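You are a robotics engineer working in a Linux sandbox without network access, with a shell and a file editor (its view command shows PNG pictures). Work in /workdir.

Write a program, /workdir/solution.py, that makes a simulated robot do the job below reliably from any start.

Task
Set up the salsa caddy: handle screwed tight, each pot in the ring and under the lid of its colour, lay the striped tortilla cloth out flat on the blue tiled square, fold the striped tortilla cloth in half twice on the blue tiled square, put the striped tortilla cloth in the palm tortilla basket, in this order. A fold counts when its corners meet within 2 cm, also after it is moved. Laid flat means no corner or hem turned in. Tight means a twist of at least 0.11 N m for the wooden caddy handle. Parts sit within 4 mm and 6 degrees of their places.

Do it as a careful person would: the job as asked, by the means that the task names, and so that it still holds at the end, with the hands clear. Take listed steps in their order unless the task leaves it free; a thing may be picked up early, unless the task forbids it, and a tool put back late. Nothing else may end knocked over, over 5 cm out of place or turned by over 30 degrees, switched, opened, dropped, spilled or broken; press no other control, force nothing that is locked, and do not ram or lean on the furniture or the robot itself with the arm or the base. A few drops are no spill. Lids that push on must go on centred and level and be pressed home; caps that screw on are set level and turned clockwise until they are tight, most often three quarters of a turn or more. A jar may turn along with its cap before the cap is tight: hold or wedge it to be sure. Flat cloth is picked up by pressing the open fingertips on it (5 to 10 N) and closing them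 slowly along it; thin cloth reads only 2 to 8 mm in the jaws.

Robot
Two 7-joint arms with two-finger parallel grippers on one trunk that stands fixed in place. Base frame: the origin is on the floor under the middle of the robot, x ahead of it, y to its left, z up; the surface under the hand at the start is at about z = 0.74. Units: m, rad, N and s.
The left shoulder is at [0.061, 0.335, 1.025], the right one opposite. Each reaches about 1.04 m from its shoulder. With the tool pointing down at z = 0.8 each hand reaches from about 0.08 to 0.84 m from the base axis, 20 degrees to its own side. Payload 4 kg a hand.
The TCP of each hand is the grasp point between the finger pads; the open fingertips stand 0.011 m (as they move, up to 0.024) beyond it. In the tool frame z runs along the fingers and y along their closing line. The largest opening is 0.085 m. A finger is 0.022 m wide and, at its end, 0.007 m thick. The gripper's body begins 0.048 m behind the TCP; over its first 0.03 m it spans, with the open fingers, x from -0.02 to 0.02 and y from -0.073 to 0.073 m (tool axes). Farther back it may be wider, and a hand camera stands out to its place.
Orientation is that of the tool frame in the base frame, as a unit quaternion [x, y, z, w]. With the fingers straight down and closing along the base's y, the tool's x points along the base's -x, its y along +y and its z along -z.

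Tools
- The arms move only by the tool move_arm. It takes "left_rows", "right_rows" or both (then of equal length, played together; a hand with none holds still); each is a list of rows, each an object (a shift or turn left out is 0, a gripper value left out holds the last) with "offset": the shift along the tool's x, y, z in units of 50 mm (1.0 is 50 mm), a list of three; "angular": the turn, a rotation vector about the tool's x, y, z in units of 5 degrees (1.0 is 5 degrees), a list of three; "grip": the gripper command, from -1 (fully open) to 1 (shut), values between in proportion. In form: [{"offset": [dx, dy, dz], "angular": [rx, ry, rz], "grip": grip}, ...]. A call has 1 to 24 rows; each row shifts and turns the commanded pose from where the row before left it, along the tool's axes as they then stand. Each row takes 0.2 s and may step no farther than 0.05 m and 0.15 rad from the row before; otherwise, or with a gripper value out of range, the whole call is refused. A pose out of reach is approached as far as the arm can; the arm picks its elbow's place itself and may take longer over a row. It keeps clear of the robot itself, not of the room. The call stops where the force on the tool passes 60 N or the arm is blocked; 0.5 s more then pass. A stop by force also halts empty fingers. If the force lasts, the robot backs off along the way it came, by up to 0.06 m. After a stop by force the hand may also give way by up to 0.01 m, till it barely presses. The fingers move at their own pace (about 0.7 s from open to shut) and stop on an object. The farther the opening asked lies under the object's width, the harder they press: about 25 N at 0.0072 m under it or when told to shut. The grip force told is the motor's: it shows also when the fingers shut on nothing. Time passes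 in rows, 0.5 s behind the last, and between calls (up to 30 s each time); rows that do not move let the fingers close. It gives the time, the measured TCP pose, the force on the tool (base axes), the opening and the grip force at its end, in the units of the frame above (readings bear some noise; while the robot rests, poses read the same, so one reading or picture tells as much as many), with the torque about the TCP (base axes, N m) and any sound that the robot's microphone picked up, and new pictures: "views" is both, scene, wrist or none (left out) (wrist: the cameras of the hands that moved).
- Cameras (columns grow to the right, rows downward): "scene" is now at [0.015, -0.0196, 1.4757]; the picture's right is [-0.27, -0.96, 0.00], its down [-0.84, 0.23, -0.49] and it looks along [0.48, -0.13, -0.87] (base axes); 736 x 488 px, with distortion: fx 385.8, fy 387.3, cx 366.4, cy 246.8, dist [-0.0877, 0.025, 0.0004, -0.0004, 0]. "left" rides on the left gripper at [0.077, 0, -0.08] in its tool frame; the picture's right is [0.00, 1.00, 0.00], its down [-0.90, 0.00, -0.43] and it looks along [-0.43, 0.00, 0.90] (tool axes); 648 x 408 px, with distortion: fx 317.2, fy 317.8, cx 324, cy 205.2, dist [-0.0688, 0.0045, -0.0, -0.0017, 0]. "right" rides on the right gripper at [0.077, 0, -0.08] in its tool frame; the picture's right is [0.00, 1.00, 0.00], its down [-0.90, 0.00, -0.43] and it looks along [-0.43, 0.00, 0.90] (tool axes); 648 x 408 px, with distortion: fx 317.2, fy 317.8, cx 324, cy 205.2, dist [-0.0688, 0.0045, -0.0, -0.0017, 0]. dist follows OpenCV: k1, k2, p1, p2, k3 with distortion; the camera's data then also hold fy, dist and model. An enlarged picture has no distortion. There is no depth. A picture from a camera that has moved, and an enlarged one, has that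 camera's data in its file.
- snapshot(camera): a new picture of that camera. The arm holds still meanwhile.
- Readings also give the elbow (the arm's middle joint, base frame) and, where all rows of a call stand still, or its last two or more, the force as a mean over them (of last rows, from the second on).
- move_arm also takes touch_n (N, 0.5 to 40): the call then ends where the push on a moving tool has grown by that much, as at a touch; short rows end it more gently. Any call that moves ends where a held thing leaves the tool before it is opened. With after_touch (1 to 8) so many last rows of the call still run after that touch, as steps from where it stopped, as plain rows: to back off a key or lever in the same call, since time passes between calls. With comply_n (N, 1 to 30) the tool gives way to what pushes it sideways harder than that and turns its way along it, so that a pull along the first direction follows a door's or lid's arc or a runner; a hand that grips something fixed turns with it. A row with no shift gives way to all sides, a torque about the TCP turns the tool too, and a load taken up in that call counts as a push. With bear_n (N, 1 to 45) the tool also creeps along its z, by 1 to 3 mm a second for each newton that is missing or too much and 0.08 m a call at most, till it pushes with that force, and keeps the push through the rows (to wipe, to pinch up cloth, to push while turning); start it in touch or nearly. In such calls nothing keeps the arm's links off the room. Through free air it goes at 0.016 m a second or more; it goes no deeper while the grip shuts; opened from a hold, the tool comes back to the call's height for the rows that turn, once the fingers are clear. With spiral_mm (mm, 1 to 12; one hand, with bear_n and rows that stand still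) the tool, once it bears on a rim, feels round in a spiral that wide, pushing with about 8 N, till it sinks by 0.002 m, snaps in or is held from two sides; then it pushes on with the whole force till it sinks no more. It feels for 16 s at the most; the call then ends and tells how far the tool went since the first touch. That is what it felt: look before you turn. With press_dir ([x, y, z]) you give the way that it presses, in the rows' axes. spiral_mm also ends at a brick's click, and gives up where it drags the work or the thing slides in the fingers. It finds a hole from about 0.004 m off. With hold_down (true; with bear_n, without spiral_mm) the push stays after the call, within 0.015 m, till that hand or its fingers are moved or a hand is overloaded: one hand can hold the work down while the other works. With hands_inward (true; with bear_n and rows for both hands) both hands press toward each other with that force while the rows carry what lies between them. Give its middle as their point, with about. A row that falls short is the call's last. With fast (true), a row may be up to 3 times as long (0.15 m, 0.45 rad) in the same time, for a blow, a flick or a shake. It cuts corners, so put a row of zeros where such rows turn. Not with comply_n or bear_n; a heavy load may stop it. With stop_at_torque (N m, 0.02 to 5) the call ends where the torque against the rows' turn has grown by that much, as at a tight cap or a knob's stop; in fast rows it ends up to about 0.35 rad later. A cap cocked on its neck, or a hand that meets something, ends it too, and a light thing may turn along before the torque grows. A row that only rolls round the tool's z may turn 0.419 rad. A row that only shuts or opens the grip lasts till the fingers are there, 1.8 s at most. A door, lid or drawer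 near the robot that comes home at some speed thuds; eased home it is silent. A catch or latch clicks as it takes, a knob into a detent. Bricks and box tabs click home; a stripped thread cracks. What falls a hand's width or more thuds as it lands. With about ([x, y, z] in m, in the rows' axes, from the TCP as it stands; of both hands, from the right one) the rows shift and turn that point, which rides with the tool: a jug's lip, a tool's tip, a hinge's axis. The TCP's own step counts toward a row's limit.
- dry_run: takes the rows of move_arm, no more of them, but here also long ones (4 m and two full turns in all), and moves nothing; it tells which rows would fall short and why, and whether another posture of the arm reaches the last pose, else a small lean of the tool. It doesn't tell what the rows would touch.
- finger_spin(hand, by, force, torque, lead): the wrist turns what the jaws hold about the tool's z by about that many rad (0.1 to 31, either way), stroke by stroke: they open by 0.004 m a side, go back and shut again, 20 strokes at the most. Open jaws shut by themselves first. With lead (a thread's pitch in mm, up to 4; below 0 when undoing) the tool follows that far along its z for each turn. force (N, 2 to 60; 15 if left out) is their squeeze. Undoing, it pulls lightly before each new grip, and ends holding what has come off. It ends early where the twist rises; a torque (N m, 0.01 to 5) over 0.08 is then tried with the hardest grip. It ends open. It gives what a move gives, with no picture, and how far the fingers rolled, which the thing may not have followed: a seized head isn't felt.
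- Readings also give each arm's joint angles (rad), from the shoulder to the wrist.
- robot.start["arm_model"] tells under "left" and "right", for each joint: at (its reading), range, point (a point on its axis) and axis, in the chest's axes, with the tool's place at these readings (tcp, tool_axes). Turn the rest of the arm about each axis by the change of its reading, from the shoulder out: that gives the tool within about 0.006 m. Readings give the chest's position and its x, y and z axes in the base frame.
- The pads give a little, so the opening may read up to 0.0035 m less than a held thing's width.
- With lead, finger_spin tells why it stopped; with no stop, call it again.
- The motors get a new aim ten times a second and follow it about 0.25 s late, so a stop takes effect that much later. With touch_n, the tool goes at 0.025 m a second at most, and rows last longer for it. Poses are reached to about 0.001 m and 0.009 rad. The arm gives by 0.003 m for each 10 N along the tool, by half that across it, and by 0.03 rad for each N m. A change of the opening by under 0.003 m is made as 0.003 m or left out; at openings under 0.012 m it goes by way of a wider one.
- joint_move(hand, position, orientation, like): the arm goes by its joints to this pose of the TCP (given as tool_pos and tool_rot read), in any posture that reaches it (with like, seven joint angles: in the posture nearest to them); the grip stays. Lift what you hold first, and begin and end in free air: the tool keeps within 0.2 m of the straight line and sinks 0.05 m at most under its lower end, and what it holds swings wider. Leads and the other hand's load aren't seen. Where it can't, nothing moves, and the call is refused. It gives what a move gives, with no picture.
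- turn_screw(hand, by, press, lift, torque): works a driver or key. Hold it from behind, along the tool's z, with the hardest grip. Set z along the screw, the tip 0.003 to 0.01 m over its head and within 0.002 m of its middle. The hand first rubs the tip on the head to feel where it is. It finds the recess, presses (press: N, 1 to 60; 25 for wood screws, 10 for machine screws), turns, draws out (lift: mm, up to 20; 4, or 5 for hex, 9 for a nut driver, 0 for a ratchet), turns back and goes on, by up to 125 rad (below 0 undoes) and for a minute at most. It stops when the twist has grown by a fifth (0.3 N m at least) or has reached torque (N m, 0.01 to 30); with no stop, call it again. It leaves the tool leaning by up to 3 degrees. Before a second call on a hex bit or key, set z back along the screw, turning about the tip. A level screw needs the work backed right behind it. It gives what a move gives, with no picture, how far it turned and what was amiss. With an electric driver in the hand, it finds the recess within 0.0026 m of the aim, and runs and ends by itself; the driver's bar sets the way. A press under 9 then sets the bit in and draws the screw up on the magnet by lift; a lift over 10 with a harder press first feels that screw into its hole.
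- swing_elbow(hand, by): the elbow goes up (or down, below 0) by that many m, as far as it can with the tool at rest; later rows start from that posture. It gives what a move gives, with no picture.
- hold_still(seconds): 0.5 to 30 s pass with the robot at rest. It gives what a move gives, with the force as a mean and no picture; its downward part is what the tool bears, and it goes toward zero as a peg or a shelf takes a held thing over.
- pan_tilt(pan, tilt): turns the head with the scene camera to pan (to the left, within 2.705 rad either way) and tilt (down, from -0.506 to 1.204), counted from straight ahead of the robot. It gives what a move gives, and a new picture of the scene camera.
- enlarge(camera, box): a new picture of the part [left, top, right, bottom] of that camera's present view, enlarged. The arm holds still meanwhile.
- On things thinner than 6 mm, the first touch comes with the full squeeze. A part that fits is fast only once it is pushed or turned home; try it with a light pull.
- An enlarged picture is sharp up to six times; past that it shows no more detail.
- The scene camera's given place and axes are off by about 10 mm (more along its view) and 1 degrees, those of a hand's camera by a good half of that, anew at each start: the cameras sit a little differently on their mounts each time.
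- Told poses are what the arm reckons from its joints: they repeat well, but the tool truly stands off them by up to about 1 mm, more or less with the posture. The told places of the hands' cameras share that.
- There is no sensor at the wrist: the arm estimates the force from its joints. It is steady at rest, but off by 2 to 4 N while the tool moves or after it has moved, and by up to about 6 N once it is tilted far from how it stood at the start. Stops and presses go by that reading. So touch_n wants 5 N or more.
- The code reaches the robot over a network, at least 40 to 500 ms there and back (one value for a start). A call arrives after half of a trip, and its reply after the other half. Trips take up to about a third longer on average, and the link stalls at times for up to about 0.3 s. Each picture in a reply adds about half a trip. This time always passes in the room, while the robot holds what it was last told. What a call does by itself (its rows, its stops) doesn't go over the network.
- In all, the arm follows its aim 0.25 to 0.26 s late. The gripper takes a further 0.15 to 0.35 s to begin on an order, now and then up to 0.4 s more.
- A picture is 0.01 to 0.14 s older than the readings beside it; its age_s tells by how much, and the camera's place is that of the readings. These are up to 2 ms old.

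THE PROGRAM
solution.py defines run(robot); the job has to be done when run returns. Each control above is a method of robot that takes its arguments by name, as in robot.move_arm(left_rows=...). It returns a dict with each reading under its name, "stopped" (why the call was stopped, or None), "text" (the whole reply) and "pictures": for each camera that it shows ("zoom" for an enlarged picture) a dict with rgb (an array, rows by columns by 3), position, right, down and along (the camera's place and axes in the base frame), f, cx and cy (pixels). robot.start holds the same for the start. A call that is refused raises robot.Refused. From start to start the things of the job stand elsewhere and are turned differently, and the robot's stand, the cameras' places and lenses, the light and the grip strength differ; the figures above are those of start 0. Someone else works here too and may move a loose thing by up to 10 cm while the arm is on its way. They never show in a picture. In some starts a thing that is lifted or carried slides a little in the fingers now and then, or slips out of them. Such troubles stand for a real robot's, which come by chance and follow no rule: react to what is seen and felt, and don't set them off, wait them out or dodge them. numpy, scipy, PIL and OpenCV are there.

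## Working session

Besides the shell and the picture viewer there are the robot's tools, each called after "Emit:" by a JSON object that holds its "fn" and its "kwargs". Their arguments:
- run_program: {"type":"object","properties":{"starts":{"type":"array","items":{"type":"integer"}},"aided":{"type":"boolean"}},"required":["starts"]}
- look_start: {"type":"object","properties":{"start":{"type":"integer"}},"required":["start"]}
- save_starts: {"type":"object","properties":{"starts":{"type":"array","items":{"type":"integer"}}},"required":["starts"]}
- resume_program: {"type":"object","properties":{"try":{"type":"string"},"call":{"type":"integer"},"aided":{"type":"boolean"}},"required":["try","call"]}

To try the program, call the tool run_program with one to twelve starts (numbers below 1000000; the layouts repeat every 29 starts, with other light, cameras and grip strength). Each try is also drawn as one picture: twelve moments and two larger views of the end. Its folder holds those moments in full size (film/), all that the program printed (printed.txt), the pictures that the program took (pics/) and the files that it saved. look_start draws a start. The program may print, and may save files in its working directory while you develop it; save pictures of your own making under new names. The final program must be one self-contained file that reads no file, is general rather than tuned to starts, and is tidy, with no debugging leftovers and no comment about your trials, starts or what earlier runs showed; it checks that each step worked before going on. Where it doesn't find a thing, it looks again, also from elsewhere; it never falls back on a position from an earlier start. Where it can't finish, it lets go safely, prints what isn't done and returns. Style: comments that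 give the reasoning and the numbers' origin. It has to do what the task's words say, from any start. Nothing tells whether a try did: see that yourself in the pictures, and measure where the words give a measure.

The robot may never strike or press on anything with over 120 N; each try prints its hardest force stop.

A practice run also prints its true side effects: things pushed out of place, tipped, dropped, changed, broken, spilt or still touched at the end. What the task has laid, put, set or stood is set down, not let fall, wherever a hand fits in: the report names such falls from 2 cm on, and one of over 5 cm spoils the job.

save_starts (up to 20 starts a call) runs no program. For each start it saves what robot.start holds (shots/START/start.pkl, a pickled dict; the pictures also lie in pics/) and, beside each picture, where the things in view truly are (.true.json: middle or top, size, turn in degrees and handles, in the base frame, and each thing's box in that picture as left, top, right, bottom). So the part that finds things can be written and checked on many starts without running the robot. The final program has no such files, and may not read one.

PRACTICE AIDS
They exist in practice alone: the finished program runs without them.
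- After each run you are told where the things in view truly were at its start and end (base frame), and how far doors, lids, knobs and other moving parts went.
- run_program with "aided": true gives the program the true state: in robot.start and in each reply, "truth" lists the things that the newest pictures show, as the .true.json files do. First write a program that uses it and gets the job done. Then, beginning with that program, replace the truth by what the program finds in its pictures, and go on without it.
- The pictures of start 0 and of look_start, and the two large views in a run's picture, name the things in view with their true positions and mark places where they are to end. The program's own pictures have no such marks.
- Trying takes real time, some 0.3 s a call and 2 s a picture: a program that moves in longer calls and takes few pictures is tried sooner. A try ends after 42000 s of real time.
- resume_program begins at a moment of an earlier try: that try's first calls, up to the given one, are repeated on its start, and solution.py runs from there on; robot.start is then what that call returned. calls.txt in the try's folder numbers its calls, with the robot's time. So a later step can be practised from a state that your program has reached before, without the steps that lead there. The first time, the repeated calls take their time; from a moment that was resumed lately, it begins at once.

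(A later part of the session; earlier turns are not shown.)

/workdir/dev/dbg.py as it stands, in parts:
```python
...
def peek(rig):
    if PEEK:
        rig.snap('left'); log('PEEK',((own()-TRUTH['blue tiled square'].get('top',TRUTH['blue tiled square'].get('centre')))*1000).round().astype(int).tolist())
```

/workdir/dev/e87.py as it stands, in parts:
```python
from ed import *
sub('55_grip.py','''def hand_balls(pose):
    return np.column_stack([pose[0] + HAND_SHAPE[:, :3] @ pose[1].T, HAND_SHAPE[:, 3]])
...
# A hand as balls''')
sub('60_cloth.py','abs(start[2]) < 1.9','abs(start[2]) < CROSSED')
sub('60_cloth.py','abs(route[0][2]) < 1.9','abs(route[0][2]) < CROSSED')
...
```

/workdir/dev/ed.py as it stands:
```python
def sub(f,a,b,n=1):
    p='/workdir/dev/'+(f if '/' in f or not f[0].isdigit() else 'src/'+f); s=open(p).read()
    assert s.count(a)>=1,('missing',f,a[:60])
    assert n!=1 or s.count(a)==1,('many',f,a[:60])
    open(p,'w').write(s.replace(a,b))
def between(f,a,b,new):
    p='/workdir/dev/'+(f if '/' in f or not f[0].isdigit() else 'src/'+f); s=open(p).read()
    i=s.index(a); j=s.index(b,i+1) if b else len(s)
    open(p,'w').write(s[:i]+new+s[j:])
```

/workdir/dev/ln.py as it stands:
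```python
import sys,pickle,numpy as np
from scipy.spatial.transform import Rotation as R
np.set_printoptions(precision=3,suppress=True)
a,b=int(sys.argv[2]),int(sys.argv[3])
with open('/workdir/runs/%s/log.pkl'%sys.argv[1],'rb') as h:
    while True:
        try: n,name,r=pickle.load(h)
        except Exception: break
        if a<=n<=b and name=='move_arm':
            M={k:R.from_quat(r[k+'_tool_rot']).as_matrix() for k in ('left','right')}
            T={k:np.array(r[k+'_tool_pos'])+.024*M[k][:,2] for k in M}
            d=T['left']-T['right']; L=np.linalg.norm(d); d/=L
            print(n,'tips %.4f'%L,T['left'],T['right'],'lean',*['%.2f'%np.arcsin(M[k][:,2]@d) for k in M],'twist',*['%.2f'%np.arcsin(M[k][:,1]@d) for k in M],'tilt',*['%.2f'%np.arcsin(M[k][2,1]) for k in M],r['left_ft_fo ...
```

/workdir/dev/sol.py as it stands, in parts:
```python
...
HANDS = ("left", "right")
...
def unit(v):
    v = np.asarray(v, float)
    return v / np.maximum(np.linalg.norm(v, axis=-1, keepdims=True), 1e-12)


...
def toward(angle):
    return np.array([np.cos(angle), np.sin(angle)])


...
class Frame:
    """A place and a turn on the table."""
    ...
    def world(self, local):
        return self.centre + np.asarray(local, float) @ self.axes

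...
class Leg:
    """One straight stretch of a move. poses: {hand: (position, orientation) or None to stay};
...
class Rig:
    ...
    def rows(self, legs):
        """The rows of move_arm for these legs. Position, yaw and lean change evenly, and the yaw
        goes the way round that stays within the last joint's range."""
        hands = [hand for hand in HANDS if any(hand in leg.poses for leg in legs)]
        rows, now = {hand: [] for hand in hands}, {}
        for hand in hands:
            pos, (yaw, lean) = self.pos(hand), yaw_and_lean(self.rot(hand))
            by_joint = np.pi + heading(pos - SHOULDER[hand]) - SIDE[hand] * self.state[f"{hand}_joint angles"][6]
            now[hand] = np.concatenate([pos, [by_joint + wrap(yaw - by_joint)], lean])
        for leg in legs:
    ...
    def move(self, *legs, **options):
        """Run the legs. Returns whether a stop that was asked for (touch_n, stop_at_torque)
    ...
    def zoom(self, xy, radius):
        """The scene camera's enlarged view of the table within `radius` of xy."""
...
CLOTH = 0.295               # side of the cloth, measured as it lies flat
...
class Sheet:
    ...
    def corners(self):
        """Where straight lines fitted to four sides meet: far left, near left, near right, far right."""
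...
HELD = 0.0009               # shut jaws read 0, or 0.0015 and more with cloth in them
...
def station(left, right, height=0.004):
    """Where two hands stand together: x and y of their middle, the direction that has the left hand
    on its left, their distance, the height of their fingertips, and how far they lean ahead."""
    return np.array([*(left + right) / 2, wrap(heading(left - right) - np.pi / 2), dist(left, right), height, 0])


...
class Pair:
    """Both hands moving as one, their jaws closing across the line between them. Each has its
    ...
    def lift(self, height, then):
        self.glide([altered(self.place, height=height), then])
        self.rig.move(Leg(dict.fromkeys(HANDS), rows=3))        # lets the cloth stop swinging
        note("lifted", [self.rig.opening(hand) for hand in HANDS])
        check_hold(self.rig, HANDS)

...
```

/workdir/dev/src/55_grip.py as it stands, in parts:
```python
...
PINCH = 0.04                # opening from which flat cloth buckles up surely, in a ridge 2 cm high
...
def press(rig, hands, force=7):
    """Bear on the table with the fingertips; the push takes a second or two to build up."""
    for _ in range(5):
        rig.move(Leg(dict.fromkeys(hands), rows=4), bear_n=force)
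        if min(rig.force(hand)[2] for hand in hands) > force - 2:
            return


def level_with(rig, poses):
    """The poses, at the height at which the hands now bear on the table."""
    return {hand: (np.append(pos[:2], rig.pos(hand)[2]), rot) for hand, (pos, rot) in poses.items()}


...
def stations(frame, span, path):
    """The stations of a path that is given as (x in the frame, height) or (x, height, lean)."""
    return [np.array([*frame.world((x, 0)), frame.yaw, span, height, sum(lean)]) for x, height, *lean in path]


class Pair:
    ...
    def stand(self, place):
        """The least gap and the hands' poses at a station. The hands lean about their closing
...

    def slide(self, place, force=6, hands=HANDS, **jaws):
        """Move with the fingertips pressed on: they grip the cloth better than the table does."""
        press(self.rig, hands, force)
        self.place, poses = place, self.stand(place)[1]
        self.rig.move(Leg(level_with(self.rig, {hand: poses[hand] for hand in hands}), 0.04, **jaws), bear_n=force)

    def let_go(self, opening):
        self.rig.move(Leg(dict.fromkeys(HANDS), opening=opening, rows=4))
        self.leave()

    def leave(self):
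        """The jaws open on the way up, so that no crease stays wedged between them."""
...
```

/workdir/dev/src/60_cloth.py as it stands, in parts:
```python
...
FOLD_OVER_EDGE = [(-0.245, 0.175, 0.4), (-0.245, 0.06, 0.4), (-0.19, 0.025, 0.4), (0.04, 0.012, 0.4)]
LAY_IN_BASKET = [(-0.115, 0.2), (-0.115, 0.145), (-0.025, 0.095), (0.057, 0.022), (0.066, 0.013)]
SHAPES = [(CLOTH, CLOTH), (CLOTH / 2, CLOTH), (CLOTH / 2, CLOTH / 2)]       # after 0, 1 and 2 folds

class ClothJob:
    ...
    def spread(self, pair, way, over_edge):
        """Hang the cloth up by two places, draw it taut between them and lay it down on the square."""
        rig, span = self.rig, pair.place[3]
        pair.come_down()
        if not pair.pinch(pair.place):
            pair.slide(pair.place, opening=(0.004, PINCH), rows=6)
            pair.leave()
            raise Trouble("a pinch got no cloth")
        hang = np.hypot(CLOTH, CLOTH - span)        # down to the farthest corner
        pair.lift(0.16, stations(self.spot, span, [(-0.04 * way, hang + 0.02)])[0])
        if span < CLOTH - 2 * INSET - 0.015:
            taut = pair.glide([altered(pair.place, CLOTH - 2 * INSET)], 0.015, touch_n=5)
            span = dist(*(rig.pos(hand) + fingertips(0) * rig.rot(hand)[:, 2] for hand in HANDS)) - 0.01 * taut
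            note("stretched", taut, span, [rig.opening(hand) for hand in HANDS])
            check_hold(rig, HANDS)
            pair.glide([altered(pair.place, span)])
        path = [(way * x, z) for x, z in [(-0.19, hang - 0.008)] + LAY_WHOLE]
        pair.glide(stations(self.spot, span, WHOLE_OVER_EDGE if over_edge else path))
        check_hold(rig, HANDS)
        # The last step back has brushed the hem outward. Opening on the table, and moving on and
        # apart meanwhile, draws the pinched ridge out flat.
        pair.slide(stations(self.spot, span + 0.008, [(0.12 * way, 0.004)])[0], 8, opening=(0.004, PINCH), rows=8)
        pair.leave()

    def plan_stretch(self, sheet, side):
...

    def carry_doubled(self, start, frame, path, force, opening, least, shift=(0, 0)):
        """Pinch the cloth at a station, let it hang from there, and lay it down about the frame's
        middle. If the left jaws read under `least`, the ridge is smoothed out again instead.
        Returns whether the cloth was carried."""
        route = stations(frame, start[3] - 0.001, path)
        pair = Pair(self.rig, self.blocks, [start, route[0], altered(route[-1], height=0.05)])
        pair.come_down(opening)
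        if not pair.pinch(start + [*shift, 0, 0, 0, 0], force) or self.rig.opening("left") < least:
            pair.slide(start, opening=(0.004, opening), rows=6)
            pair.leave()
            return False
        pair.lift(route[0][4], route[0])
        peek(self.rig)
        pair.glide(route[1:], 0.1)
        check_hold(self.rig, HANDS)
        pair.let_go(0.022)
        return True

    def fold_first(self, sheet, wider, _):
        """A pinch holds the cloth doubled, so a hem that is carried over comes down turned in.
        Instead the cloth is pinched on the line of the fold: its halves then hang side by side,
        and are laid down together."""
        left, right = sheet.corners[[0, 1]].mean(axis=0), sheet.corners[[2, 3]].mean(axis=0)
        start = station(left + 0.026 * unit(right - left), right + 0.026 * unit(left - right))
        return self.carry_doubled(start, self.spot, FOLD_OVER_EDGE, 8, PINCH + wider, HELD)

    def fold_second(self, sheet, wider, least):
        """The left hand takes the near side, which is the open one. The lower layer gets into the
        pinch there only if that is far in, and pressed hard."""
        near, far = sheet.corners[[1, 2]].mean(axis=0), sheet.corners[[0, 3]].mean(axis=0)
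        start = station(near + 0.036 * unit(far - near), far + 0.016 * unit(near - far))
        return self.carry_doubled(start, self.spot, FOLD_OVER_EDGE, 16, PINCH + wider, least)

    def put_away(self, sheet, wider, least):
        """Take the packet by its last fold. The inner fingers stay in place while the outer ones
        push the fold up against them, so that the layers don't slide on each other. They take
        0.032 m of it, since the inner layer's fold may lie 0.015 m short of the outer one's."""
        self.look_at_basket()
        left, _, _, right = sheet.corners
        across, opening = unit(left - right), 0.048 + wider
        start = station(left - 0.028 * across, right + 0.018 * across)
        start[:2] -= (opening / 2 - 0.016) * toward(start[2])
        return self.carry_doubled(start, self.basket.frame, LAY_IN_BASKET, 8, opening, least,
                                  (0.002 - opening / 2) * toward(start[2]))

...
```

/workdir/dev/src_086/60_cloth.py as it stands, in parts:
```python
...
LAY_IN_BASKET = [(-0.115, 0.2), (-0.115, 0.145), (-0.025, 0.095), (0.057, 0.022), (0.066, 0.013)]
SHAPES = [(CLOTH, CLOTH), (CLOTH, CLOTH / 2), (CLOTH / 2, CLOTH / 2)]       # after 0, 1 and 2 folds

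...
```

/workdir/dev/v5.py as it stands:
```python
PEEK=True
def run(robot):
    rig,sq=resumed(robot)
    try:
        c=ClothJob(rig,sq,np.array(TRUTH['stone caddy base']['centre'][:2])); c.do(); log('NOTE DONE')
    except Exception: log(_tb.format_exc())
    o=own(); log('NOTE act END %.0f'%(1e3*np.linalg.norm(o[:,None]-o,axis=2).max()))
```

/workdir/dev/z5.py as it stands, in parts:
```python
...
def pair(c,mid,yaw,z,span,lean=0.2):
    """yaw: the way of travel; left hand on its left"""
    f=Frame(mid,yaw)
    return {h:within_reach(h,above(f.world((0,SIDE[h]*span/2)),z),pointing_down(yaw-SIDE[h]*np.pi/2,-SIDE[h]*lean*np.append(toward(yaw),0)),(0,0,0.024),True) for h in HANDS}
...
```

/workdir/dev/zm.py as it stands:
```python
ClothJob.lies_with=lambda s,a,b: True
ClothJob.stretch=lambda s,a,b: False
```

```bash
cd /workdir/dev && grep -av "^  #" ../runs/090_start130/out.txt | grep -av "basket\|board\|NOTE pinch" | cut -c1-170; python3 - <<'E'
import cv2,numpy as np,glob
f=sorted(glob.glob('/workdir/runs/090_start130/pics/*left.png'))+sorted(glob.glob('/workdir/runs/090_start130/pics/*zoom.png'))[-1:]
a=[cv2.resize(cv2.imread(x),(486,306)) for x in f]
while len(a)%3: a.append(a[0]*0)
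cv2.imwrite('/workdir/view/a.png',np.vstack([np.hstack(a[i:i+3]) for i in range(0,len(a),3)]))
E
```

```text
NOTE pair [0.4111 0.0445 0.0032 0.2384 0.004  0.    ] (0, 0) 0.015
NOTE lifted [0.0017, 0.0017]
NOTE look 2 open 0.50 sides [145. 299. 145. 292.] blunt [0. 4. 5. 2.] 0.51 [[-26, 167, 1], [-30, -128, 1], [-28, -135, 4], [-25, 161, 5]]
ST (0.11, -0.06) 0 16 0.04 [0.002, 0.0031] [0.0, 0.01] [np.float64(15.79), np.float64(16.0)]
T stopped in row 4 (left hand): the held thing left the tool; the commanded pose is now the measured one
ST (0.06, -0.11) 0.42 16 0.04 [0.0017, 0.0027] [0.42, 0.41] [np.float64(16.88), np.float64(18.0)]
T stopped in row 4 (left hand): the held thing left the tool; the commanded pose is now the measured one
T stopped in row 17 (right hand): the force on the tool passed its limit at 60 N (the readings are from after the stop); the commanded pose is now the measured one
ST (0.075, -0.095) 0.42 16 0.06 [0.0027, 0.0037] [0.42, 0.42] [np.float64(15.83), np.float64(17.66)]
T stopped in row 3 (right hand): the held thing left the tool; the commanded pose is now the measured one
ST (0.11, -0.06) 0 8 0.04 [0.0017, 0.0037] [-0.0, 0.0] [np.float64(8.2), np.float64(7.85)]
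ST (0.06, -0.11) 0.26 16 0.04 [0.0044, 0.002] [0.26, 0.27] [np.float64(16.89), np.float64(17.0)]
T stopped in row 3 (left hand): the held thing left the tool; the commanded pose is now the measured one
ST (0.095, -0.075) 0 16 0.04 [0.0037, 0.002] [0.01, 0.01] [np.float64(16.16), np.float64(15.61)]
T stopped in row 4 (left hand): the held thing left the tool; the commanded pose is now the measured one
NOTE look 3 open 0.49 sides [142. 281. 152. 297.] blunt [ 6.  2.  2. 10.] 0.48 [[-44, 157, 1], [7, -112, 2], [-47, -106, 12], [-38, 171, 2]]
```

View /workdir/view/a.png

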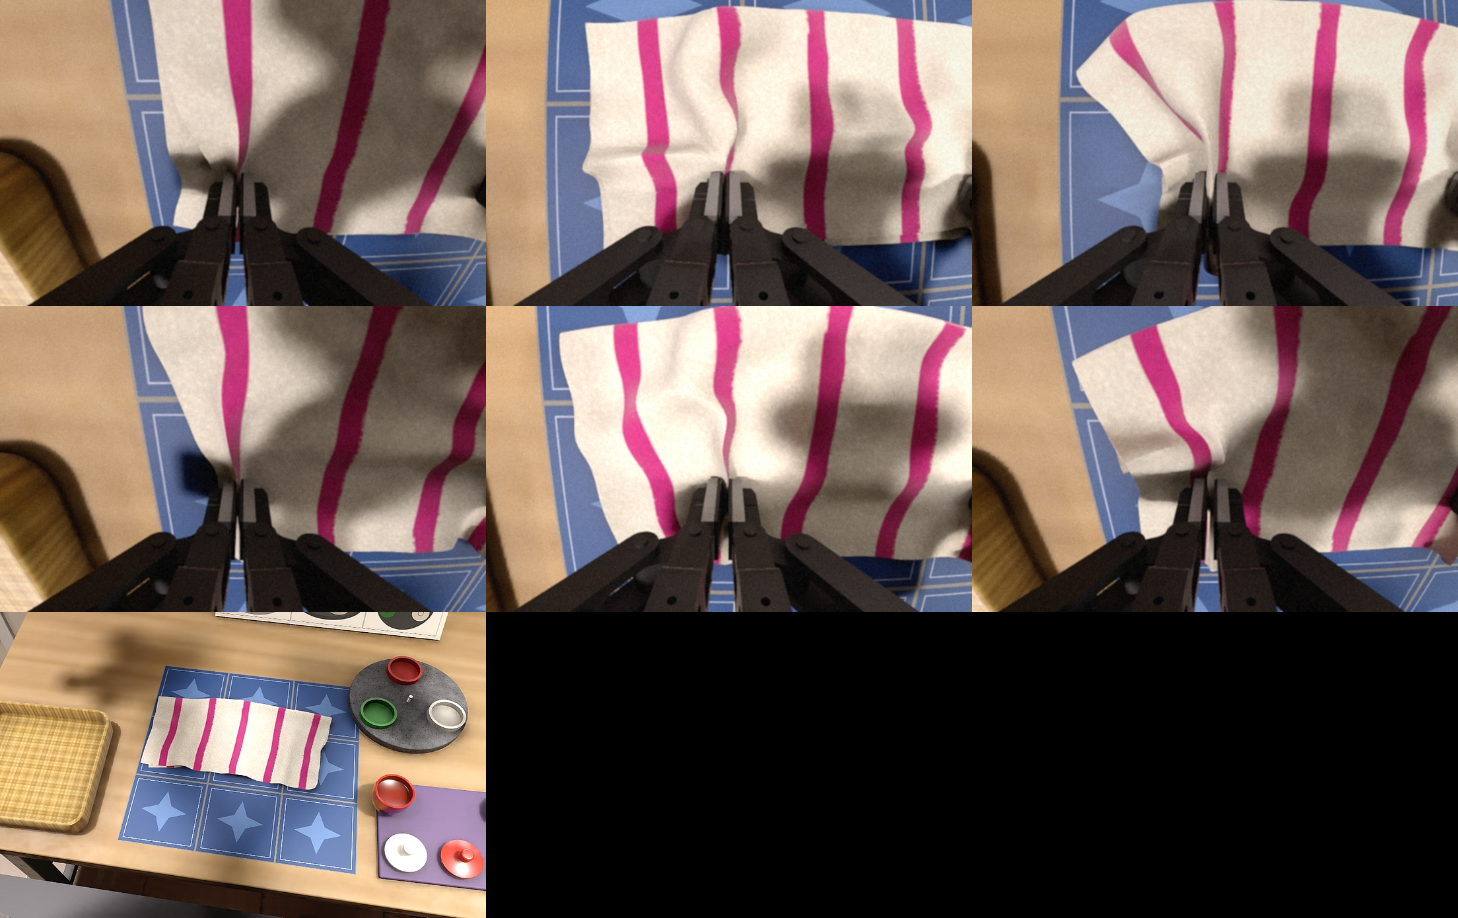

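```bash
cd /workdir/dev && for r in 088 090; do grep -ao "#[0-9]* move_arm t=[0-9.]* real=[0-9]*" ../runs/${r}_start130/out.txt | awk 'NR%6==1' | tr '\n' ' ' | sed 's/move_arm //g'; echo; done; uptime; ps aux --sort=-%cpu | head -4 | cut -c1-150
```

```text
#2 t=220.1 real=2 #11 t=242.8 real=96 #18 t=257.3 real=189 #25 t=273.1 real=223 #31 t=288.1 real=296 
#2 t=220.0 real=2 #11 t=250.7 real=103 #17 t=266.1 real=190 #24 t=287.2 real=309 #31 t=318.5 real=462 #38 t=355.8 real=707 #44 t=367.7 real=807 #51 t=403.1 real=1050 #58 t=426.8 real=1223 #65 t=464.8 real=1443 #72 t=489.9 real=1614 
 11:09:19 up 14:40,  0 users,  load average: 0.06, 0.02, 0.00
USER       PID %CPU %MEM    VSZ   RSS TTY      STAT START   TIME COMMAND
root         1  0.6  0.3  66508 13656 ?        S<Ll Jan03   5:34 /process_api --firecracker-init --addr 0.0.0.0:2024 --max-ws-buffer-size 32768 --bloc
root      8838  0.2  0.0      0     0 ?        I    11:08   0:00 [kdamond.0]
```

```bash
cd /workdir/dev && python3 - <<'E'
from ed import *
sub('60_cloth.py','''        """The left hand takes the near side, which is the open one. The lower layer gets into the
        pinch there only if that is far in, and pressed hard."""''','''        """The left hand takes the near side, which is the open one. The lower layer gets into the
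        pinch there only if that is wide, far in, and pressed hard."""''')
sub('60_cloth.py','FOLD_OVER_EDGE, 16, PINCH + wider, least)','FOLD_OVER_EDGE, 14, 0.056 + wider, least)')
sub('60_cloth.py','''            pair.slide(start, opening=(0.004, opening), rows=6)
            pair.leave()
''','''            pair.smooth_out(start, opening + 0.01)
''')
sub('60_cloth.py','''            pair.slide(pair.place, opening=(0.004, PINCH), rows=6)
            pair.leave()
''','''            pair.smooth_out(pair.place)
''')
sub('60_cloth.py','''        # The last step back has brushed the hem outward. Opening on the table, and moving on and
        # apart meanwhile, draws the pinched ridge out flat.
        pair.slide(stations(self.spot, span + 0.008, [(0.12 * way, 0.004)])[0], 8, opening=(0.004, PINCH), rows=8)
        pair.leave()
''','''        # The last step back has brushed the hem outward; the hands go on and apart as they open.
        pair.smooth_out(stations(self.spot, span + 0.008, [(0.12 * way, 0.004)])[0])
''')
between('55_grip.py','    def slide(','    def let_go','''    def slide(self, place, force, **jaws):
        """Move with the fingertips pressed on: they grip the cloth better than the table does."""
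        press(self.rig, HANDS, force)
        self.place = place
        self.rig.move(Leg(level_with(self.rig, self.stand(place)[1]), 0.04, **jaws), bear_n=force)

    def smooth_out(self, place, opening=PINCH):
        """Opening the jaws on the table draws the pinched ridge out flat."""
        with contextlib.suppress(Slipped):      # the ridge is meant to leave them
            self.slide(place, 8, opening=(0.004, opening), rows=8)
        self.leave()

''')
E
python3 build.py dbg.py resumed.py v5.py
```

```text
(no output)
```

Emit:
{"fn": "resume_program", "kwargs": {"try": "073_start130", "call": 96, "aided": true}}

```text
start 130: the program ran to its end; ended at 379 s after 65 calls; force stops 0; side effects: none; picture: runs/091_start130/film.png
truly, at the start (base frame, m): stone caddy base middle [0.559, -0.22, 0.756], turned -84.0 degrees; red salsa pot middle [0.363, -0.186, 0.769], turned 141.0 degrees; red pot lid middle [0.283, -0.288, 0.763], turned -88.0 degrees; green salsa pot middle [0.275, -0.47, 0.769], turned 65.0 degrees; green pot lid middle [0.285, -0.366, 0.763], turned -88.0 degrees; white cream pot middle [0.365, -0.363, 0.769], turned -88.0 degrees; white pot lid middle [0.28, -0.21, 0.763], turned -88.0 degrees; wooden caddy handle middle [0.357, -0.442, 0.81], turned -88.0 degrees; striped tortilla cloth middle [0.605, 0.383, 0.756], its own corners [[0.729, 0.35, 0.766], [0.675, 0.429, 0.743], [0.564, 0.349, 0.747], [0.629, 0.351, 0.747]], 24% lying open; blue tiled square top [0.415, 0.03, 0.74], turned 90.0 degrees; tortilla basket top [0.34, 0.361, 0.745], turned -88.0 degrees; palm tortilla basket middle [0.34, 0.361, 0.76], turned -88.0 degrees; caddy leaflet middle [0.821, -0.075, 0.873], turned -90.0 degrees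; purple prep board middle [0.324, -0.322, 0.744], turned -88.0 degrees
truly, at the end (base frame, m): stone caddy base middle [0.559, -0.22, 0.756], turned -84.0 degrees; red salsa pot middle [0.363, -0.186, 0.769], turned 141.0 degrees; red pot lid middle [0.283, -0.288, 0.763], turned -88.0 degrees; green salsa pot middle [0.275, -0.47, 0.769], turned 65.0 degrees; green pot lid middle [0.285, -0.366, 0.763], turned -88.0 degrees; white cream pot middle [0.365, -0.363, 0.769], turned -88.0 degrees; white pot lid middle [0.28, -0.21, 0.763], turned -88.0 degrees; wooden caddy handle middle [0.357, -0.442, 0.81], turned -88.0 degrees; striped tortilla cloth middle [0.343, 0.363, 0.749], its own corners [[0.263, 0.428, 0.746], [0.266, 0.422, 0.755], [0.293, 0.451, 0.748], [0.272, 0.42, 0.746]], 28% lying open; blue tiled square top [0.415, 0.03, 0.74], turned 90.0 degrees; tortilla basket top [0.34, 0.361, 0.745], turned -88.0 degrees; palm tortilla basket middle [0.34, 0.361, 0.76], turned -88.0 degrees; purple prep board middle [0.324, -0.322, 0.744], turned -88.0 degrees
```

```bash
cd /workdir/dev && cat > rs.sh <<'E'
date; R=$(ls -d ../runs/$1_*|head -1); grep -av "^  #" $R/out.txt | grep -av "basket 0\|board\|NOTE pair\|^    " | cut -c1-170; python3 - <<F
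import cv2,numpy as np,glob
f=sorted(glob.glob('$R/pics/*left.png')+glob.glob('$R/pics/*zoom.png'))[${2:-4}:]
a=[cv2.resize(cv2.imread(x),(486,322)) for x in f]
while len(a)%3: a.append(a[0]*0)
cv2.imwrite('/workdir/view/a.png',np.vstack([np.hstack(a[i:i+3]) for i in range(0,len(a),3)]))
F
E
sh rs.sh 091
```

```text
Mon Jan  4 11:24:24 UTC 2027
NOTE look 1 open 0.98 sides [290. 291. 288. 290.] blunt [1. 3. 5. 5.] 0.98 [[143, 164, 1], [143, -127, 1], [-144, -138, 6], [-149, 159, 1]]
NOTE pinch [0.0017, 0.0017] [45.0, 44.8]
NOTE lifted [0.0017, 0.0017]
PEEK [[-241, 166, 38], [-257, -124, 40], [-270, -135, 45], [-247, 155, 41]]
NOTE act F1
NOTE look 2 open 0.50 sides [146. 298. 146. 292.] blunt [2. 5. 5. 1.] 0.51 [[-95, 164, 1], [-92, -131, 1], [-90, -137, 5], [-94, 156, 2]]
NOTE pinch [0.0044, 0.0031] [6.8, 15.0]
NOTE lifted [0.0024, 0.0027]
PEEK [[-242, 95, 32], [-252, 91, 40], [-253, 106, 57], [-242, 99, 55]]
NOTE act F2
NOTE look 3 open 0.26 sides [154. 152. 153. 142.] blunt [ 6. 11.  8.  4.] 0.27 [[-89, 104, 1], [-88, 98, 7], [-75, 110, 9], [-67, 106, 1]]
NOTE pinch [0.0082, 0.0085] [38.9, 23.4]
NOTE lifted [0.0065, 0.0082]
PEEK [[-187, 400, 54], [-210, 392, 61], [-200, 421, 98], [-188, 394, 61]]
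NOTE act F3
NOTE look 4 open 0.07 sides [153.  41. 146.  38.] blunt [2. 2. 2. 7.] 0.28 [[-151, 398, 6], [-148, 392, 15], [-121, 421, 8], [-142, 390, 6]]
NOTE look 5 open 0.28 sides [157. 174. 146. 152.] blunt [11. 24.  3.  3.] 0.28 [[-151, 398, 6], [-148, 392, 15], [-121, 421, 8], [-142, 390, 6]]
Traceback (most recent call last):
  File "solution.py", line 1875, in run
  File "solution.py", line 1746, in do
<run_path>.Trouble: the cloth is not seen folded in the basket

NOTE act END 40
```

View /workdir/view/a.png

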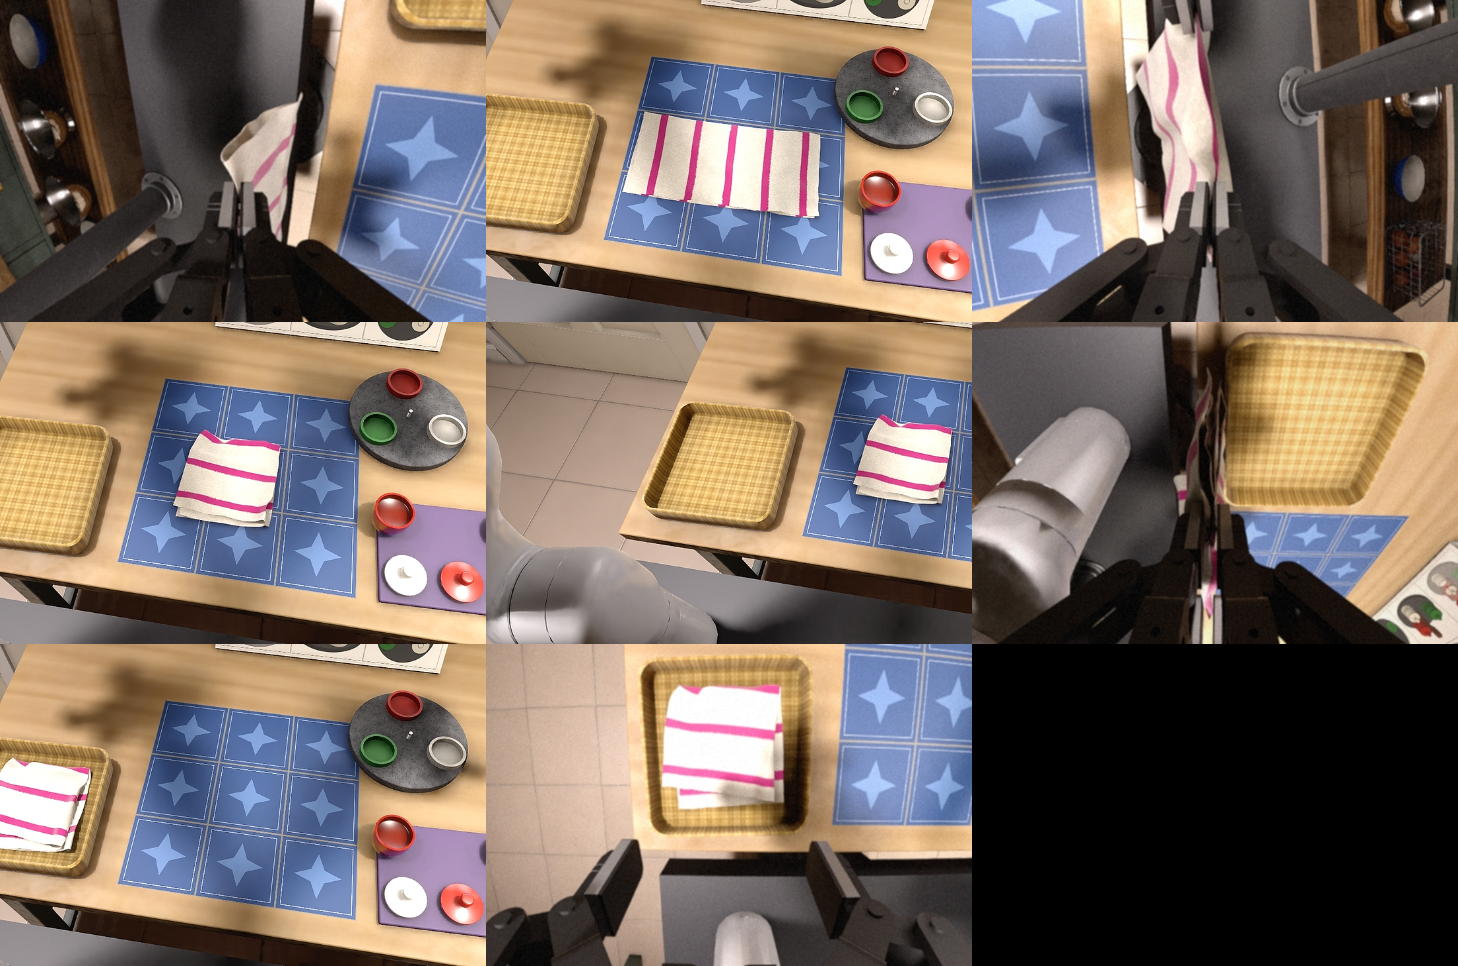

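```bash
cd /workdir/dev && grep -a -B3 -A2 "NOTE pinch" ../runs/091_start130/out.txt | sed -E 's/ Mz=[-0-9.]+//g; s/ q7=[-0-9.]+ e=\[[^]]*\]//g' | cut -c1-300; python3 ln.py 091_start130 22 52 | cut -c1-170
```

```text
  #8 move_arm t=229.5 real=19 {'bear_n': 8} l[4] p=[0.4101, 0.1632, 0.763] F=[-0.4, 0.1, 5.9] o=0.0405 g=0.5 r[4] p=[0.4108, -0.074, 0.7633] F=[-1.1, -1.9, 10.3] o=0.0401 g=1.8  
  #9 move_arm t=231.0 real=25 {'bear_n': 8} l[4] p=[0.4103, 0.1632, 0.7628] F=[-1.2, 0.5, 8.6] o=0.0405 g=1.3 r[4] p=[0.4107, -0.0741, 0.7633] F=[0.4, -1.4, 8.1] o=0.0401 g=1.2  
  #10 move_arm t=246.8 real=114 {'bear_n': 8} l[15] p=[0.4119, 0.163, 0.7646] F=[-1.7, 0.6, 8.8] o=0.0017 g=45.0 r[15] p=[0.4123, -0.0739, 0.7652] F=[-0.3, 1.7, 7.3] o=0.0017 g=44.8  
NOTE pinch [0.0017, 0.0017] [45.0, 44.8]
  #11 move_arm t=252.2 real=151  l[23] p=[0.1767, 0.1632, 0.9334] F=[-0.3, 1.3, 0.2] o=0.0017 g=44.7 r[23] p=[0.1787, -0.0739, 0.9336] F=[1.5, 0.9, 0.7] o=0.0017 g=44.6  
  #12 move_arm t=253.5 real=160  l[3] p=[0.1771, 0.1631, 0.9333] F=[-0.4, 1.3, 0.1] o=0.0017 g=44.1 r[3] p=[0.1785, -0.0739, 0.9335] F=[-0.6, 0.9, 0.5] o=0.0017 g=45.2  
--
  #24 move_arm t=282.0 real=286 {'bear_n': 14} l[4] p=[0.3494, 0.046, 0.7629] F=[-0.4, 0.6, 11.7] o=0.0568 g=1.7 r[4] p=[0.4535, 0.0456, 0.7625] F=[-0.6, -3.4, 16.1] o=0.0568 g=4.9  
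  #25 move_arm t=283.4 real=294 {'bear_n': 14} l[4] p=[0.3495, 0.0461, 0.7627] F=[-1.0, 1.0, 15.2] o=0.0575 g=3.6 r[4] p=[0.4535, 0.0456, 0.7626] F=[-0.4, -3.5, 14.4] o=0.0568 g=3.7  
  #26 move_arm t=295.8 real=408 {'bear_n': 14} l[20] p=[0.3443, 0.0447, 0.7674] F=[2.3, 1.0, 15.8] o=0.0044 g=6.8 r[20] p=[0.4559, 0.0446, 0.7667] F=[-2.0, -2.8, 15.2] o=0.0031 g=15.0  
NOTE pinch [0.0044, 0.0031] [6.8, 15.0]
  #27 move_arm t=302.2 real=470  l[24] p=[0.2539, 0.0844, 0.932] F=[-0.3, 1.3, 0.7] o=0.0024 g=45.2 r[24] p=[0.3359, 0.0086, 0.9281] F=[-0.4, 0.5, -1.1] o=0.0027 g=14.5  
  #28 move_arm t=305.0 real=498  l[11] p=[0.1785, 0.0995, 0.931] F=[0.6, -2.2, 0.6] o=0.0024 g=44.8 r[11] p=[0.1792, -0.0121, 0.9275] F=[-0.9, 1.4, -0.8] o=0.0027 g=14.4  
--
  #43 move_arm t=336.7 real=659 {'bear_n': 8} l[4] p=[0.4701, 0.1072, 0.765] F=[0.2, -1.7, 8.8] o=0.049 g=1.3 r[4] p=[0.4701, 0.0004, 0.7646] F=[-0.9, -0.7, 6.0] o=0.0479 g=1.2  
  #44 move_arm t=338.1 real=667 {'bear_n': 8} l[4] p=[0.4701, 0.1072, 0.765] F=[0.1, -1.7, 9.0] o=0.049 g=1.8 r[4] p=[0.4704, 0.0004, 0.7645] F=[-1.6, -0.8, 8.3] o=0.0483 g=1.6  
  #45 move_arm t=342.4 real=704 {'bear_n': 8} l[18] p=[0.4494, 0.1057, 0.7684] F=[3.5, 1.0, 7.9] o=0.0082 g=38.9 r[18] p=[0.4502, -0.0005, 0.7674] F=[4.2, 0.7, 7.9] o=0.0085 g=23.4  
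NOTE pinch [0.0082, 0.0085] [38.9, 23.4]
  #46 move_arm t=347.9 real=745  l[24] p=[0.3262, 0.2676, 0.9604] F=[-0.1, -0.1, 0.7] o=0.0065 g=32.6 r[24] p=[0.3276, 0.1591, 0.9584] F=[0.5, 0.3, -1.1] o=0.0082 g=22.1  
  #47 move_arm t=349.9 real=760  l[7] p=[0.221, 0.4085, 0.9611] F=[-0.9, -0.7, 2.0] o=0.0065 g=32.5 r[7] p=[0.2232, 0.3001, 0.9574] F=[-1.5, 0.6, -1.4] o=0.0082 g=21.6  
22 tips 0.1757 [0.314 0.045 0.913] [0.49  0.044 0.916] lean -0.21 0.17 twist -0.00 0.00 tilt -0.00 -0.00 [0.5, 0.9, 0.1] [0.1, -1.1, -0.9]
23 tips 0.0914 [0.356 0.045 0.743] [0.448 0.045 0.745] lean -0.43 0.33 twist -0.00 -0.00 tilt -0.00 -0.00 [-0.3, 0.8, 0.4] [-1.0, 0.5, -1.5]
24 tips 0.0865 [0.36  0.046 0.741] [0.447 0.046 0.74 ] lean -0.48 0.27 twist -0.00 0.00 tilt -0.01 -0.00 [-0.4, 0.6, 11.7] [-0.6, -3.4, 16.1]
25 tips 0.0863 [0.36  0.046 0.741] [0.446 0.046 0.74 ] lean -0.48 0.28 twist -0.00 -0.00 tilt -0.01 -0.00 [-1.0, 1.0, 15.2] [-0.4, -3.5, 14.4]
26 tips 0.0940 [0.355 0.045 0.746] [0.449 0.045 0.744] lean -0.47 0.28 twist -0.00 0.00 tilt 0.00 -0.00 [2.3, 1.0, 15.8] [-2.0, -2.8, 15.2]
27 tips 0.0935 [0.257 0.075 0.91 ] [0.326 0.012 0.906] lean -0.42 0.36 twist 0.06 -0.02 tilt 0.19 0.19 [-0.3, 1.3, 0.7] [-0.4, 0.5, -1.1]
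28 tips 0.0935 [0.169 0.09  0.911] [ 0.17  -0.003  0.907] lean -0.42 0.36 twist 0.11 -0.06 tilt 0.40 0.40 [0.6, -2.2, 0.6] [-0.9, 1.4, -0.8]
29 tips 0.0938 [0.169 0.09  0.911] [ 0.17  -0.003  0.907] lean -0.42 0.35 twist 0.10 -0.06 tilt 0.40 0.40 [0.9, -1.9, 0.5] [0.0, 1.2, -0.2]
31 tips 0.0922 [0.358 0.09  0.757] [ 0.359 -0.003  0.758] lean -0.35 0.35 twist 0.07 -0.06 tilt 0.40 0.39 [0.6, 0.7, 0.7] [-0.1, 0.9, -0.1]
32 tips 0.0936 [0.453 0.09  0.753] [ 0.454 -0.003  0.754] lean -0.33 0.31 twist 0.08 -0.04 tilt 0.39 0.39 [-2.5, -0.7, 3.8] [0.1, 1.4, 0.0]
33 tips 0.0940 [0.453 0.091 0.752] [ 0.455 -0.003  0.753] lean -0.32 0.31 twist 0.08 -0.04 tilt 0.40 0.39 [0.0, -0.8, 0.8] [0.0, -0.2, -1.3]
34 tips 0.0911 [0.455 0.09  0.765] [ 0.454 -0.001  0.766] lean -0.34 0.34 twist 0.05 -0.08 tilt 0.40 0.39 [-0.3, 0.0, -0.6] [-0.5, 0.5, -0.2]
35 tips 0.0948 [0.454 0.092 0.9  ] [ 0.455 -0.003  0.899] lean -0.39 0.39 twist 0.09 -0.07 tilt 0.38 0.39 [0.9, -2.3, -0.5] [-0.1, -0.5, -1.5]
36 tips 0.2583 [0.455 0.174 0.94 ] [ 0.455 -0.085  0.941] lean -0.00 0.01 twist 0.00 0.01 tilt 0.40 0.40 [0.2, -0.9, 0.2] [-0.1, 0.4, -1.3]
37 tips 0.7610 [0.459 0.399 1.026] [ 0.461 -0.362  1.026] lean 0.00 0.00 twist -1.56 -1.57 tilt -0.00 -0.00 [0.9, -1.4, -1.2] [-0.2, 2.7, 0.3]
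41 tips 0.0968 [0.47  0.101 0.753] [0.47  0.005 0.756] lean -0.22 0.27 twist -0.00 -0.00 tilt 0.00 -0.00 [-2.3, -2.3, 0.9] [-0.1, -0.8, 0.5]
42 tips 0.0976 [0.469 0.102 0.743] [0.47  0.005 0.745] lean -0.22 0.27 twist -0.01 0.01 tilt 0.00 -0.00 [1.1, -0.9, 0.9] [1.8, -0.9, 1.0]
43 tips 0.0952 [0.47  0.101 0.742] [0.47  0.006 0.741] lean -0.24 0.24 twist -0.00 0.00 tilt 0.00 -0.00 [0.2, -1.7, 8.8] [-0.9, -0.7, 6.0]
44 tips 0.0952 [0.47  0.101 0.742] [0.47  0.006 0.741] lean -0.25 0.24 twist -0.00 0.00 tilt 0.00 0.00 [0.1, -1.7, 9.0] [-1.6, -0.8, 8.3]
45 tips 0.0941 [0.45  0.1   0.745] [0.45  0.006 0.744] lean -0.26 0.24 twist -0.01 0.01 tilt 0.01 -0.00 [3.5, 1.0, 7.9] [4.2, 0.7, 7.9]
46 tips 0.0966 [0.326 0.262 0.937] [0.327 0.165 0.935] lean -0.27 0.23 twist -0.00 -0.01 tilt -0.01 -0.00 [-0.1, -0.1, 0.7] [0.5, 0.3, -1.1]
47 tips 0.0967 [0.221 0.403 0.938] [0.223 0.306 0.934] lean -0.29 0.21 twist 0.01 -0.01 tilt -0.01 -0.00 [-0.9, -0.7, 2.0] [-1.5, 0.6, -1.4]
48 tips 0.0962 [0.221 0.402 0.938] [0.223 0.306 0.935] lean -0.28 0.22 twist 0.02 -0.02 tilt -0.01 0.00 [-1.2, -0.5, 2.0] [-1.4, 0.7, -0.5]
50 tips 0.0964 [0.403 0.409 0.753] [0.406 0.312 0.752] lean -0.21 0.19 twist 0.00 -0.00 tilt 0.00 0.00 [-0.8, -1.5, 2.7] [-2.2, 1.3, 0.1]
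51 tips 0.0965 [0.403 0.409 0.753] [0.406 0.312 0.752] lean -0.21 0.19 twist 0.01 -0.00 tilt 0.00 0.00 [0.1, 0.0, 1.1] [-2.1, 1.3, -0.1]
52 tips 0.0949 [0.402 0.408 0.764] [0.407 0.313 0.764] lean -0.20 0.20 twist -0.01 0.01 tilt -0.00 0.00 [0.6, -0.6, 2.3] [-1.4, -1.0, 1.0]
```

```bash
cd /workdir/dev && python3 folds.py '079*' | cut -c1-170; for r in 074 075 076 077 078 085; do for d in ../runs/${r}_*; do echo $d; grep -a "NOTE look\|PEEK\|NOTE lifted" $d/out.txt | sed -E 's/open.*blunt \[[^]]*\]//' | head -5 | cut -c1-120; done; done
```

```text
079:174 z10 F1 28 a-b(  7,-28) d-c(  9,  3) | F2  43 a-b( -3,-27) d-c( 23, 13) ab-cd( -9,-16) [2.8, 2.8]
079:175 z 6 F1 18 a-b(  7,  8) d-c(  8, 17) | F2  26 a-b( 18, 20) d-c( 17, 14) ab-cd(  4, -5) [3.2, 2.0]
079:178 z 2 F1 23 a-b(  6,-23) d-c(  8,  8) | F2  72 a-b( 17,-61) d-c( 20, 16) ab-cd( -2,-34) [2.9, 4.0]
079:178 z 3 F1 32 a-b( 16,-26) d-c( 23,  9)
079:179 z 1 F1 15 a-b(-12,  9) d-c( -2,  1) | F2  28 a-b( 19,  7) d-c( 10, 11) ab-cd( 10,  5) [2.0, 2.9]
079:179 z 9 F1 29 a-b( 27, 13) d-c( 18,  9)
079:180 z 2 F1 31 a-b( 10,-29) d-c( 11,  7) | F2  44 a-b( -6,-26) d-c( 23,  8) ab-cd(-14,-16) [2.7, 4.0]
079:180 z 5 F1 26 a-b(  8,-25) d-c( 13,  5) | F2  27 a-b( -3,-16) d-c( 23, 15) ab-cd(-12,  8) [2.7, 2.1]
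079:181 z 4 F1 34 a-b( 14,-31) d-c( 17,  5)
079:181 z 3 F1 29 a-b( 23,-17) d-c( 22, 19)
079:181 z11 F1 16 a-b( -8, 14) d-c( -3,  2) | F2  28 a-b( 22,-13) d-c(  1, -1) ab-cd( 14, -6) [2.4, 2.7] | B   5 a-b(  0, -4) d-c(  1, -1) ab-cd(  2,  2)
079:183 z 1 F1  7 a-b(  4,  5) d-c(  5,  5) | F2 117 a-b(-13,103) d-c( 54,101) ab-cd( 38,  0) [1.6, 3.2]
079:184 z 5 F1 14 a-b( -1,  2) d-c(  8, 12) | F2  38 a-b( 18, 10) d-c(  2,  2) ab-cd(-18,-20) [2.3, 2.3]
079:184 z 8 F1 13 a-b(  2, 13) d-c(  1,  3)
../runs/074_start132
../runs/075_start130
../runs/076_start132
NOTE lifted [0.0023, 0.0027]
NOTE look 2  0.27 [[-58, 99, 5], [-75, 88, 1], [-78, 91, 1], [-77, 87, 10]]
../runs/077_start130
NOTE lifted [0.0024, 0.0024]
NOTE look 2  0.27 [[-71, 106, 1], [-79, 91, 1], [-81, 101, 1], [-81, 100, 2]]
../runs/078_start132
NOTE look 1  0.49 [[151, 74, 5], [149, 72, 2], [-149, 67, 1], [-144, 72, 9]]
PEEK [[130, 69, 5], [129, 68, 2], [-131, 67, 1], [-116, 72, 9]]
NOTE lifted [0.0027, 0.0023]
PEEK [[-188, 81, 35], [-187, 84, 39], [-190, 83, 39], [-219, 74, 39]]
NOTE look 2  0.25 [[-86, 85, 1], [-92, 81, 1], [-92, 87, 1], [-90, 81, 11]]
../runs/085_start130
NOTE look 1  0.48 [[155, 80, 1], [145, 74, 1], [-145, 83, 1], [-140, 88, 1]]
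PEEK [[134, 84, 2], [130, 74, 1], [-125, 88, 1], [-124, 88, 1]]
NOTE lifted [0.0024, 0.0024]
PEEK [[-228, 105, 40], [-234, 84, 30], [-253, 94, 32], [-255, 92, 41]]
NOTE look 2  0.26 [[-85, 104, 1], [-95, 90, 1], [-95, 97, 1], [-89, 98, 7]]
```

```bash
cd /workdir/dev && cp -r src src_091 && python3 - <<'E'
from ed import *
between('60_cloth.py','    def carry_doubled(','        pair = Pair(self.rig, self.blocks, [start, route[0]','''    def carry_doubled(self, start, paths, force, opening, least, shift=(0, 0)):
        """Pinch the cloth at a station, let it hang from there, and lay it down along the paths,
        each of which comes with its frame. If the left jaws read under `least`, the ridge is
        smoothed out again instead. Returns whether the cloth was carried."""
        route = [place for frame, path in paths for place in stations(frame, start[3] - 0.001, path)]
''')
between('60_cloth.py','''        return self.carry_doubled(start, self.spot, FOLD_OVER_EDGE, 8''','    def put_away','''        # They take a bend to the right about their inner end, which brings the next fold across the robot.
        pivot, yaw = self.square.world((-0.125, -0.1)), self.square.yaw
        bend = [Frame(pivot + 0.14 * toward(yaw + np.pi / 2 - turn), yaw - turn) for turn in np.linspace(0, 1.2, 7)]
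        paths = [(Frame(self.square.world((0, 0.04)), yaw), FOLD_OVER_EDGE[:2]),
                 *((frame, [(0, 0.04, 0.2)]) for frame in bend), (bend[-1], [(0.035, 0.012, 0.1)])]
        return self.carry_doubled(start, paths, 8, PINCH + wider, HELD)

    def fold_second(self, sheet, wider, least):
        """The left side is the open one. The lower layer gets into the pinch there only if that is
        far in, and pressed hard."""
        left, right = sheet.corners[[0, 1]].mean(axis=0), sheet.corners[[2, 3]].mean(axis=0)
        start = station(left + 0.036 * unit(right - left), right + 0.016 * unit(left - right))
        return self.carry_doubled(start, [(self.spot, FOLD_OVER_EDGE)], 16, PINCH + wider, least)

''')
sub('60_cloth.py','self.carry_doubled(start, self.basket.frame, LAY_IN_BASKET, 8,','self.carry_doubled(start, [(self.basket.frame, LAY_IN_BASKET)], 8,')
sub('60_cloth.py','SHAPES = [(CLOTH, CLOTH), (CLOTH / 2, CLOTH),','SHAPES = [(CLOTH, CLOTH), (CLOTH, CLOTH / 2),')
sub('60_cloth.py','''        pair.lift(route[0][4], route[0])
''','''        peek(self.rig)
        pair.lift(route[0][4], route[0])
''')
E
python3 build.py dbg.py z7.py zm.py && python3 t_mock.py 073_start130 '[5,6,6,6,7]' | grep -a "pair\|Error\|act" | cut -c1-150; python3 build.py dbg.py resumed.py v5.py
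```

```text
NOTE pair [0.4111 0.0445 0.0032 0.2383 0.004  0.    ] (3.141592653589793, 3.141592653589793) 0.0144
NOTE act F1
NOTE pair [ 0.4174  0.0337 -0.0111  0.0905  0.004   0.    ] (0, 0) 0.0126
NOTE act F2x
NOTE pair [ 0.4174  0.0337 -0.0111  0.0905  0.004   0.    ] (0, 0) 0.0126
NOTE act F2x
NOTE pair [ 0.4174  0.0337 -0.0111  0.0905  0.004   0.    ] (0, 0) 0.0126
NOTE act F2
NOTE pair [ 0.4865  0.0497 -0.0175  0.097   0.004   0.    ] (0, 0) 0.0137
NOTE act F3x
NOTE pair [ 0.484   0.0497 -0.0175  0.097   0.004   0.    ] (0, 0) 0.0137
NOTE act F3x
NOTE pair [ 0.4815  0.0498 -0.0175  0.097   0.004   0.    ] (0, 0) 0.0137
NOTE act F3
```

Emit:
{"fn": "resume_program", "kwargs": {"try": "073_start130", "call": 96, "aided": true}}

```text
start 130: the program ran to its end; ended at 392 s after 74 calls; force stops 0; side effects: none; picture: runs/092_start130/film.png
truly, at the start (base frame, m): stone caddy base middle [0.559, -0.22, 0.756], turned -84.0 degrees; red salsa pot middle [0.363, -0.186, 0.769], turned 141.0 degrees; red pot lid middle [0.283, -0.288, 0.763], turned -88.0 degrees; green salsa pot middle [0.275, -0.47, 0.769], turned 65.0 degrees; green pot lid middle [0.285, -0.366, 0.763], turned -88.0 degrees; white cream pot middle [0.365, -0.363, 0.769], turned -88.0 degrees; white pot lid middle [0.28, -0.21, 0.763], turned -88.0 degrees; wooden caddy handle middle [0.357, -0.442, 0.81], turned -88.0 degrees; striped tortilla cloth middle [0.605, 0.383, 0.756], its own corners [[0.729, 0.35, 0.766], [0.675, 0.429, 0.743], [0.564, 0.349, 0.747], [0.629, 0.351, 0.747]], 24% lying open; blue tiled square top [0.415, 0.03, 0.74], turned 90.0 degrees; tortilla basket top [0.34, 0.361, 0.745], turned -88.0 degrees; palm tortilla basket middle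 [0.34, 0.361, 0.76], turned -88.0 degrees; caddy leaflet middle [0.821, -0.075, 0.873], turned -90.0 degrees; purple prep board middle [0.324, -0.322, 0.744], turned -88.0 degrees
truly, at the end (base frame, m): stone caddy base middle [0.559, -0.22, 0.756], turned -84.0 degrees; red salsa pot middle [0.363, -0.186, 0.769], turned 141.0 degrees; red pot lid middle [0.283, -0.288, 0.763], turned -88.0 degrees; green salsa pot middle [0.275, -0.47, 0.769], turned 65.0 degrees; green pot lid middle [0.285, -0.366, 0.763], turned -88.0 degrees; white cream pot middle [0.365, -0.363, 0.769], turned -88.0 degrees; white pot lid middle [0.28, -0.21, 0.763], turned -88.0 degrees; wooden caddy handle middle [0.357, -0.442, 0.81], turned -88.0 degrees; striped tortilla cloth middle [0.351, 0.363, 0.748], its own corners [[0.272, 0.427, 0.746], [0.273, 0.421, 0.749], [0.272, 0.418, 0.755], [0.274, 0.42, 0.746]], 26% lying open; blue tiled square top [0.415, 0.03, 0.74], turned 90.0 degrees; tortilla basket top [0.34, 0.361, 0.745], turned -88.0 degrees; palm tortilla basket middle [0.34, 0.361, 0.76], turned -88.0 degrees; purple prep board middle [0.324, -0.322, 0.744], turned -88.0 degrees
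```

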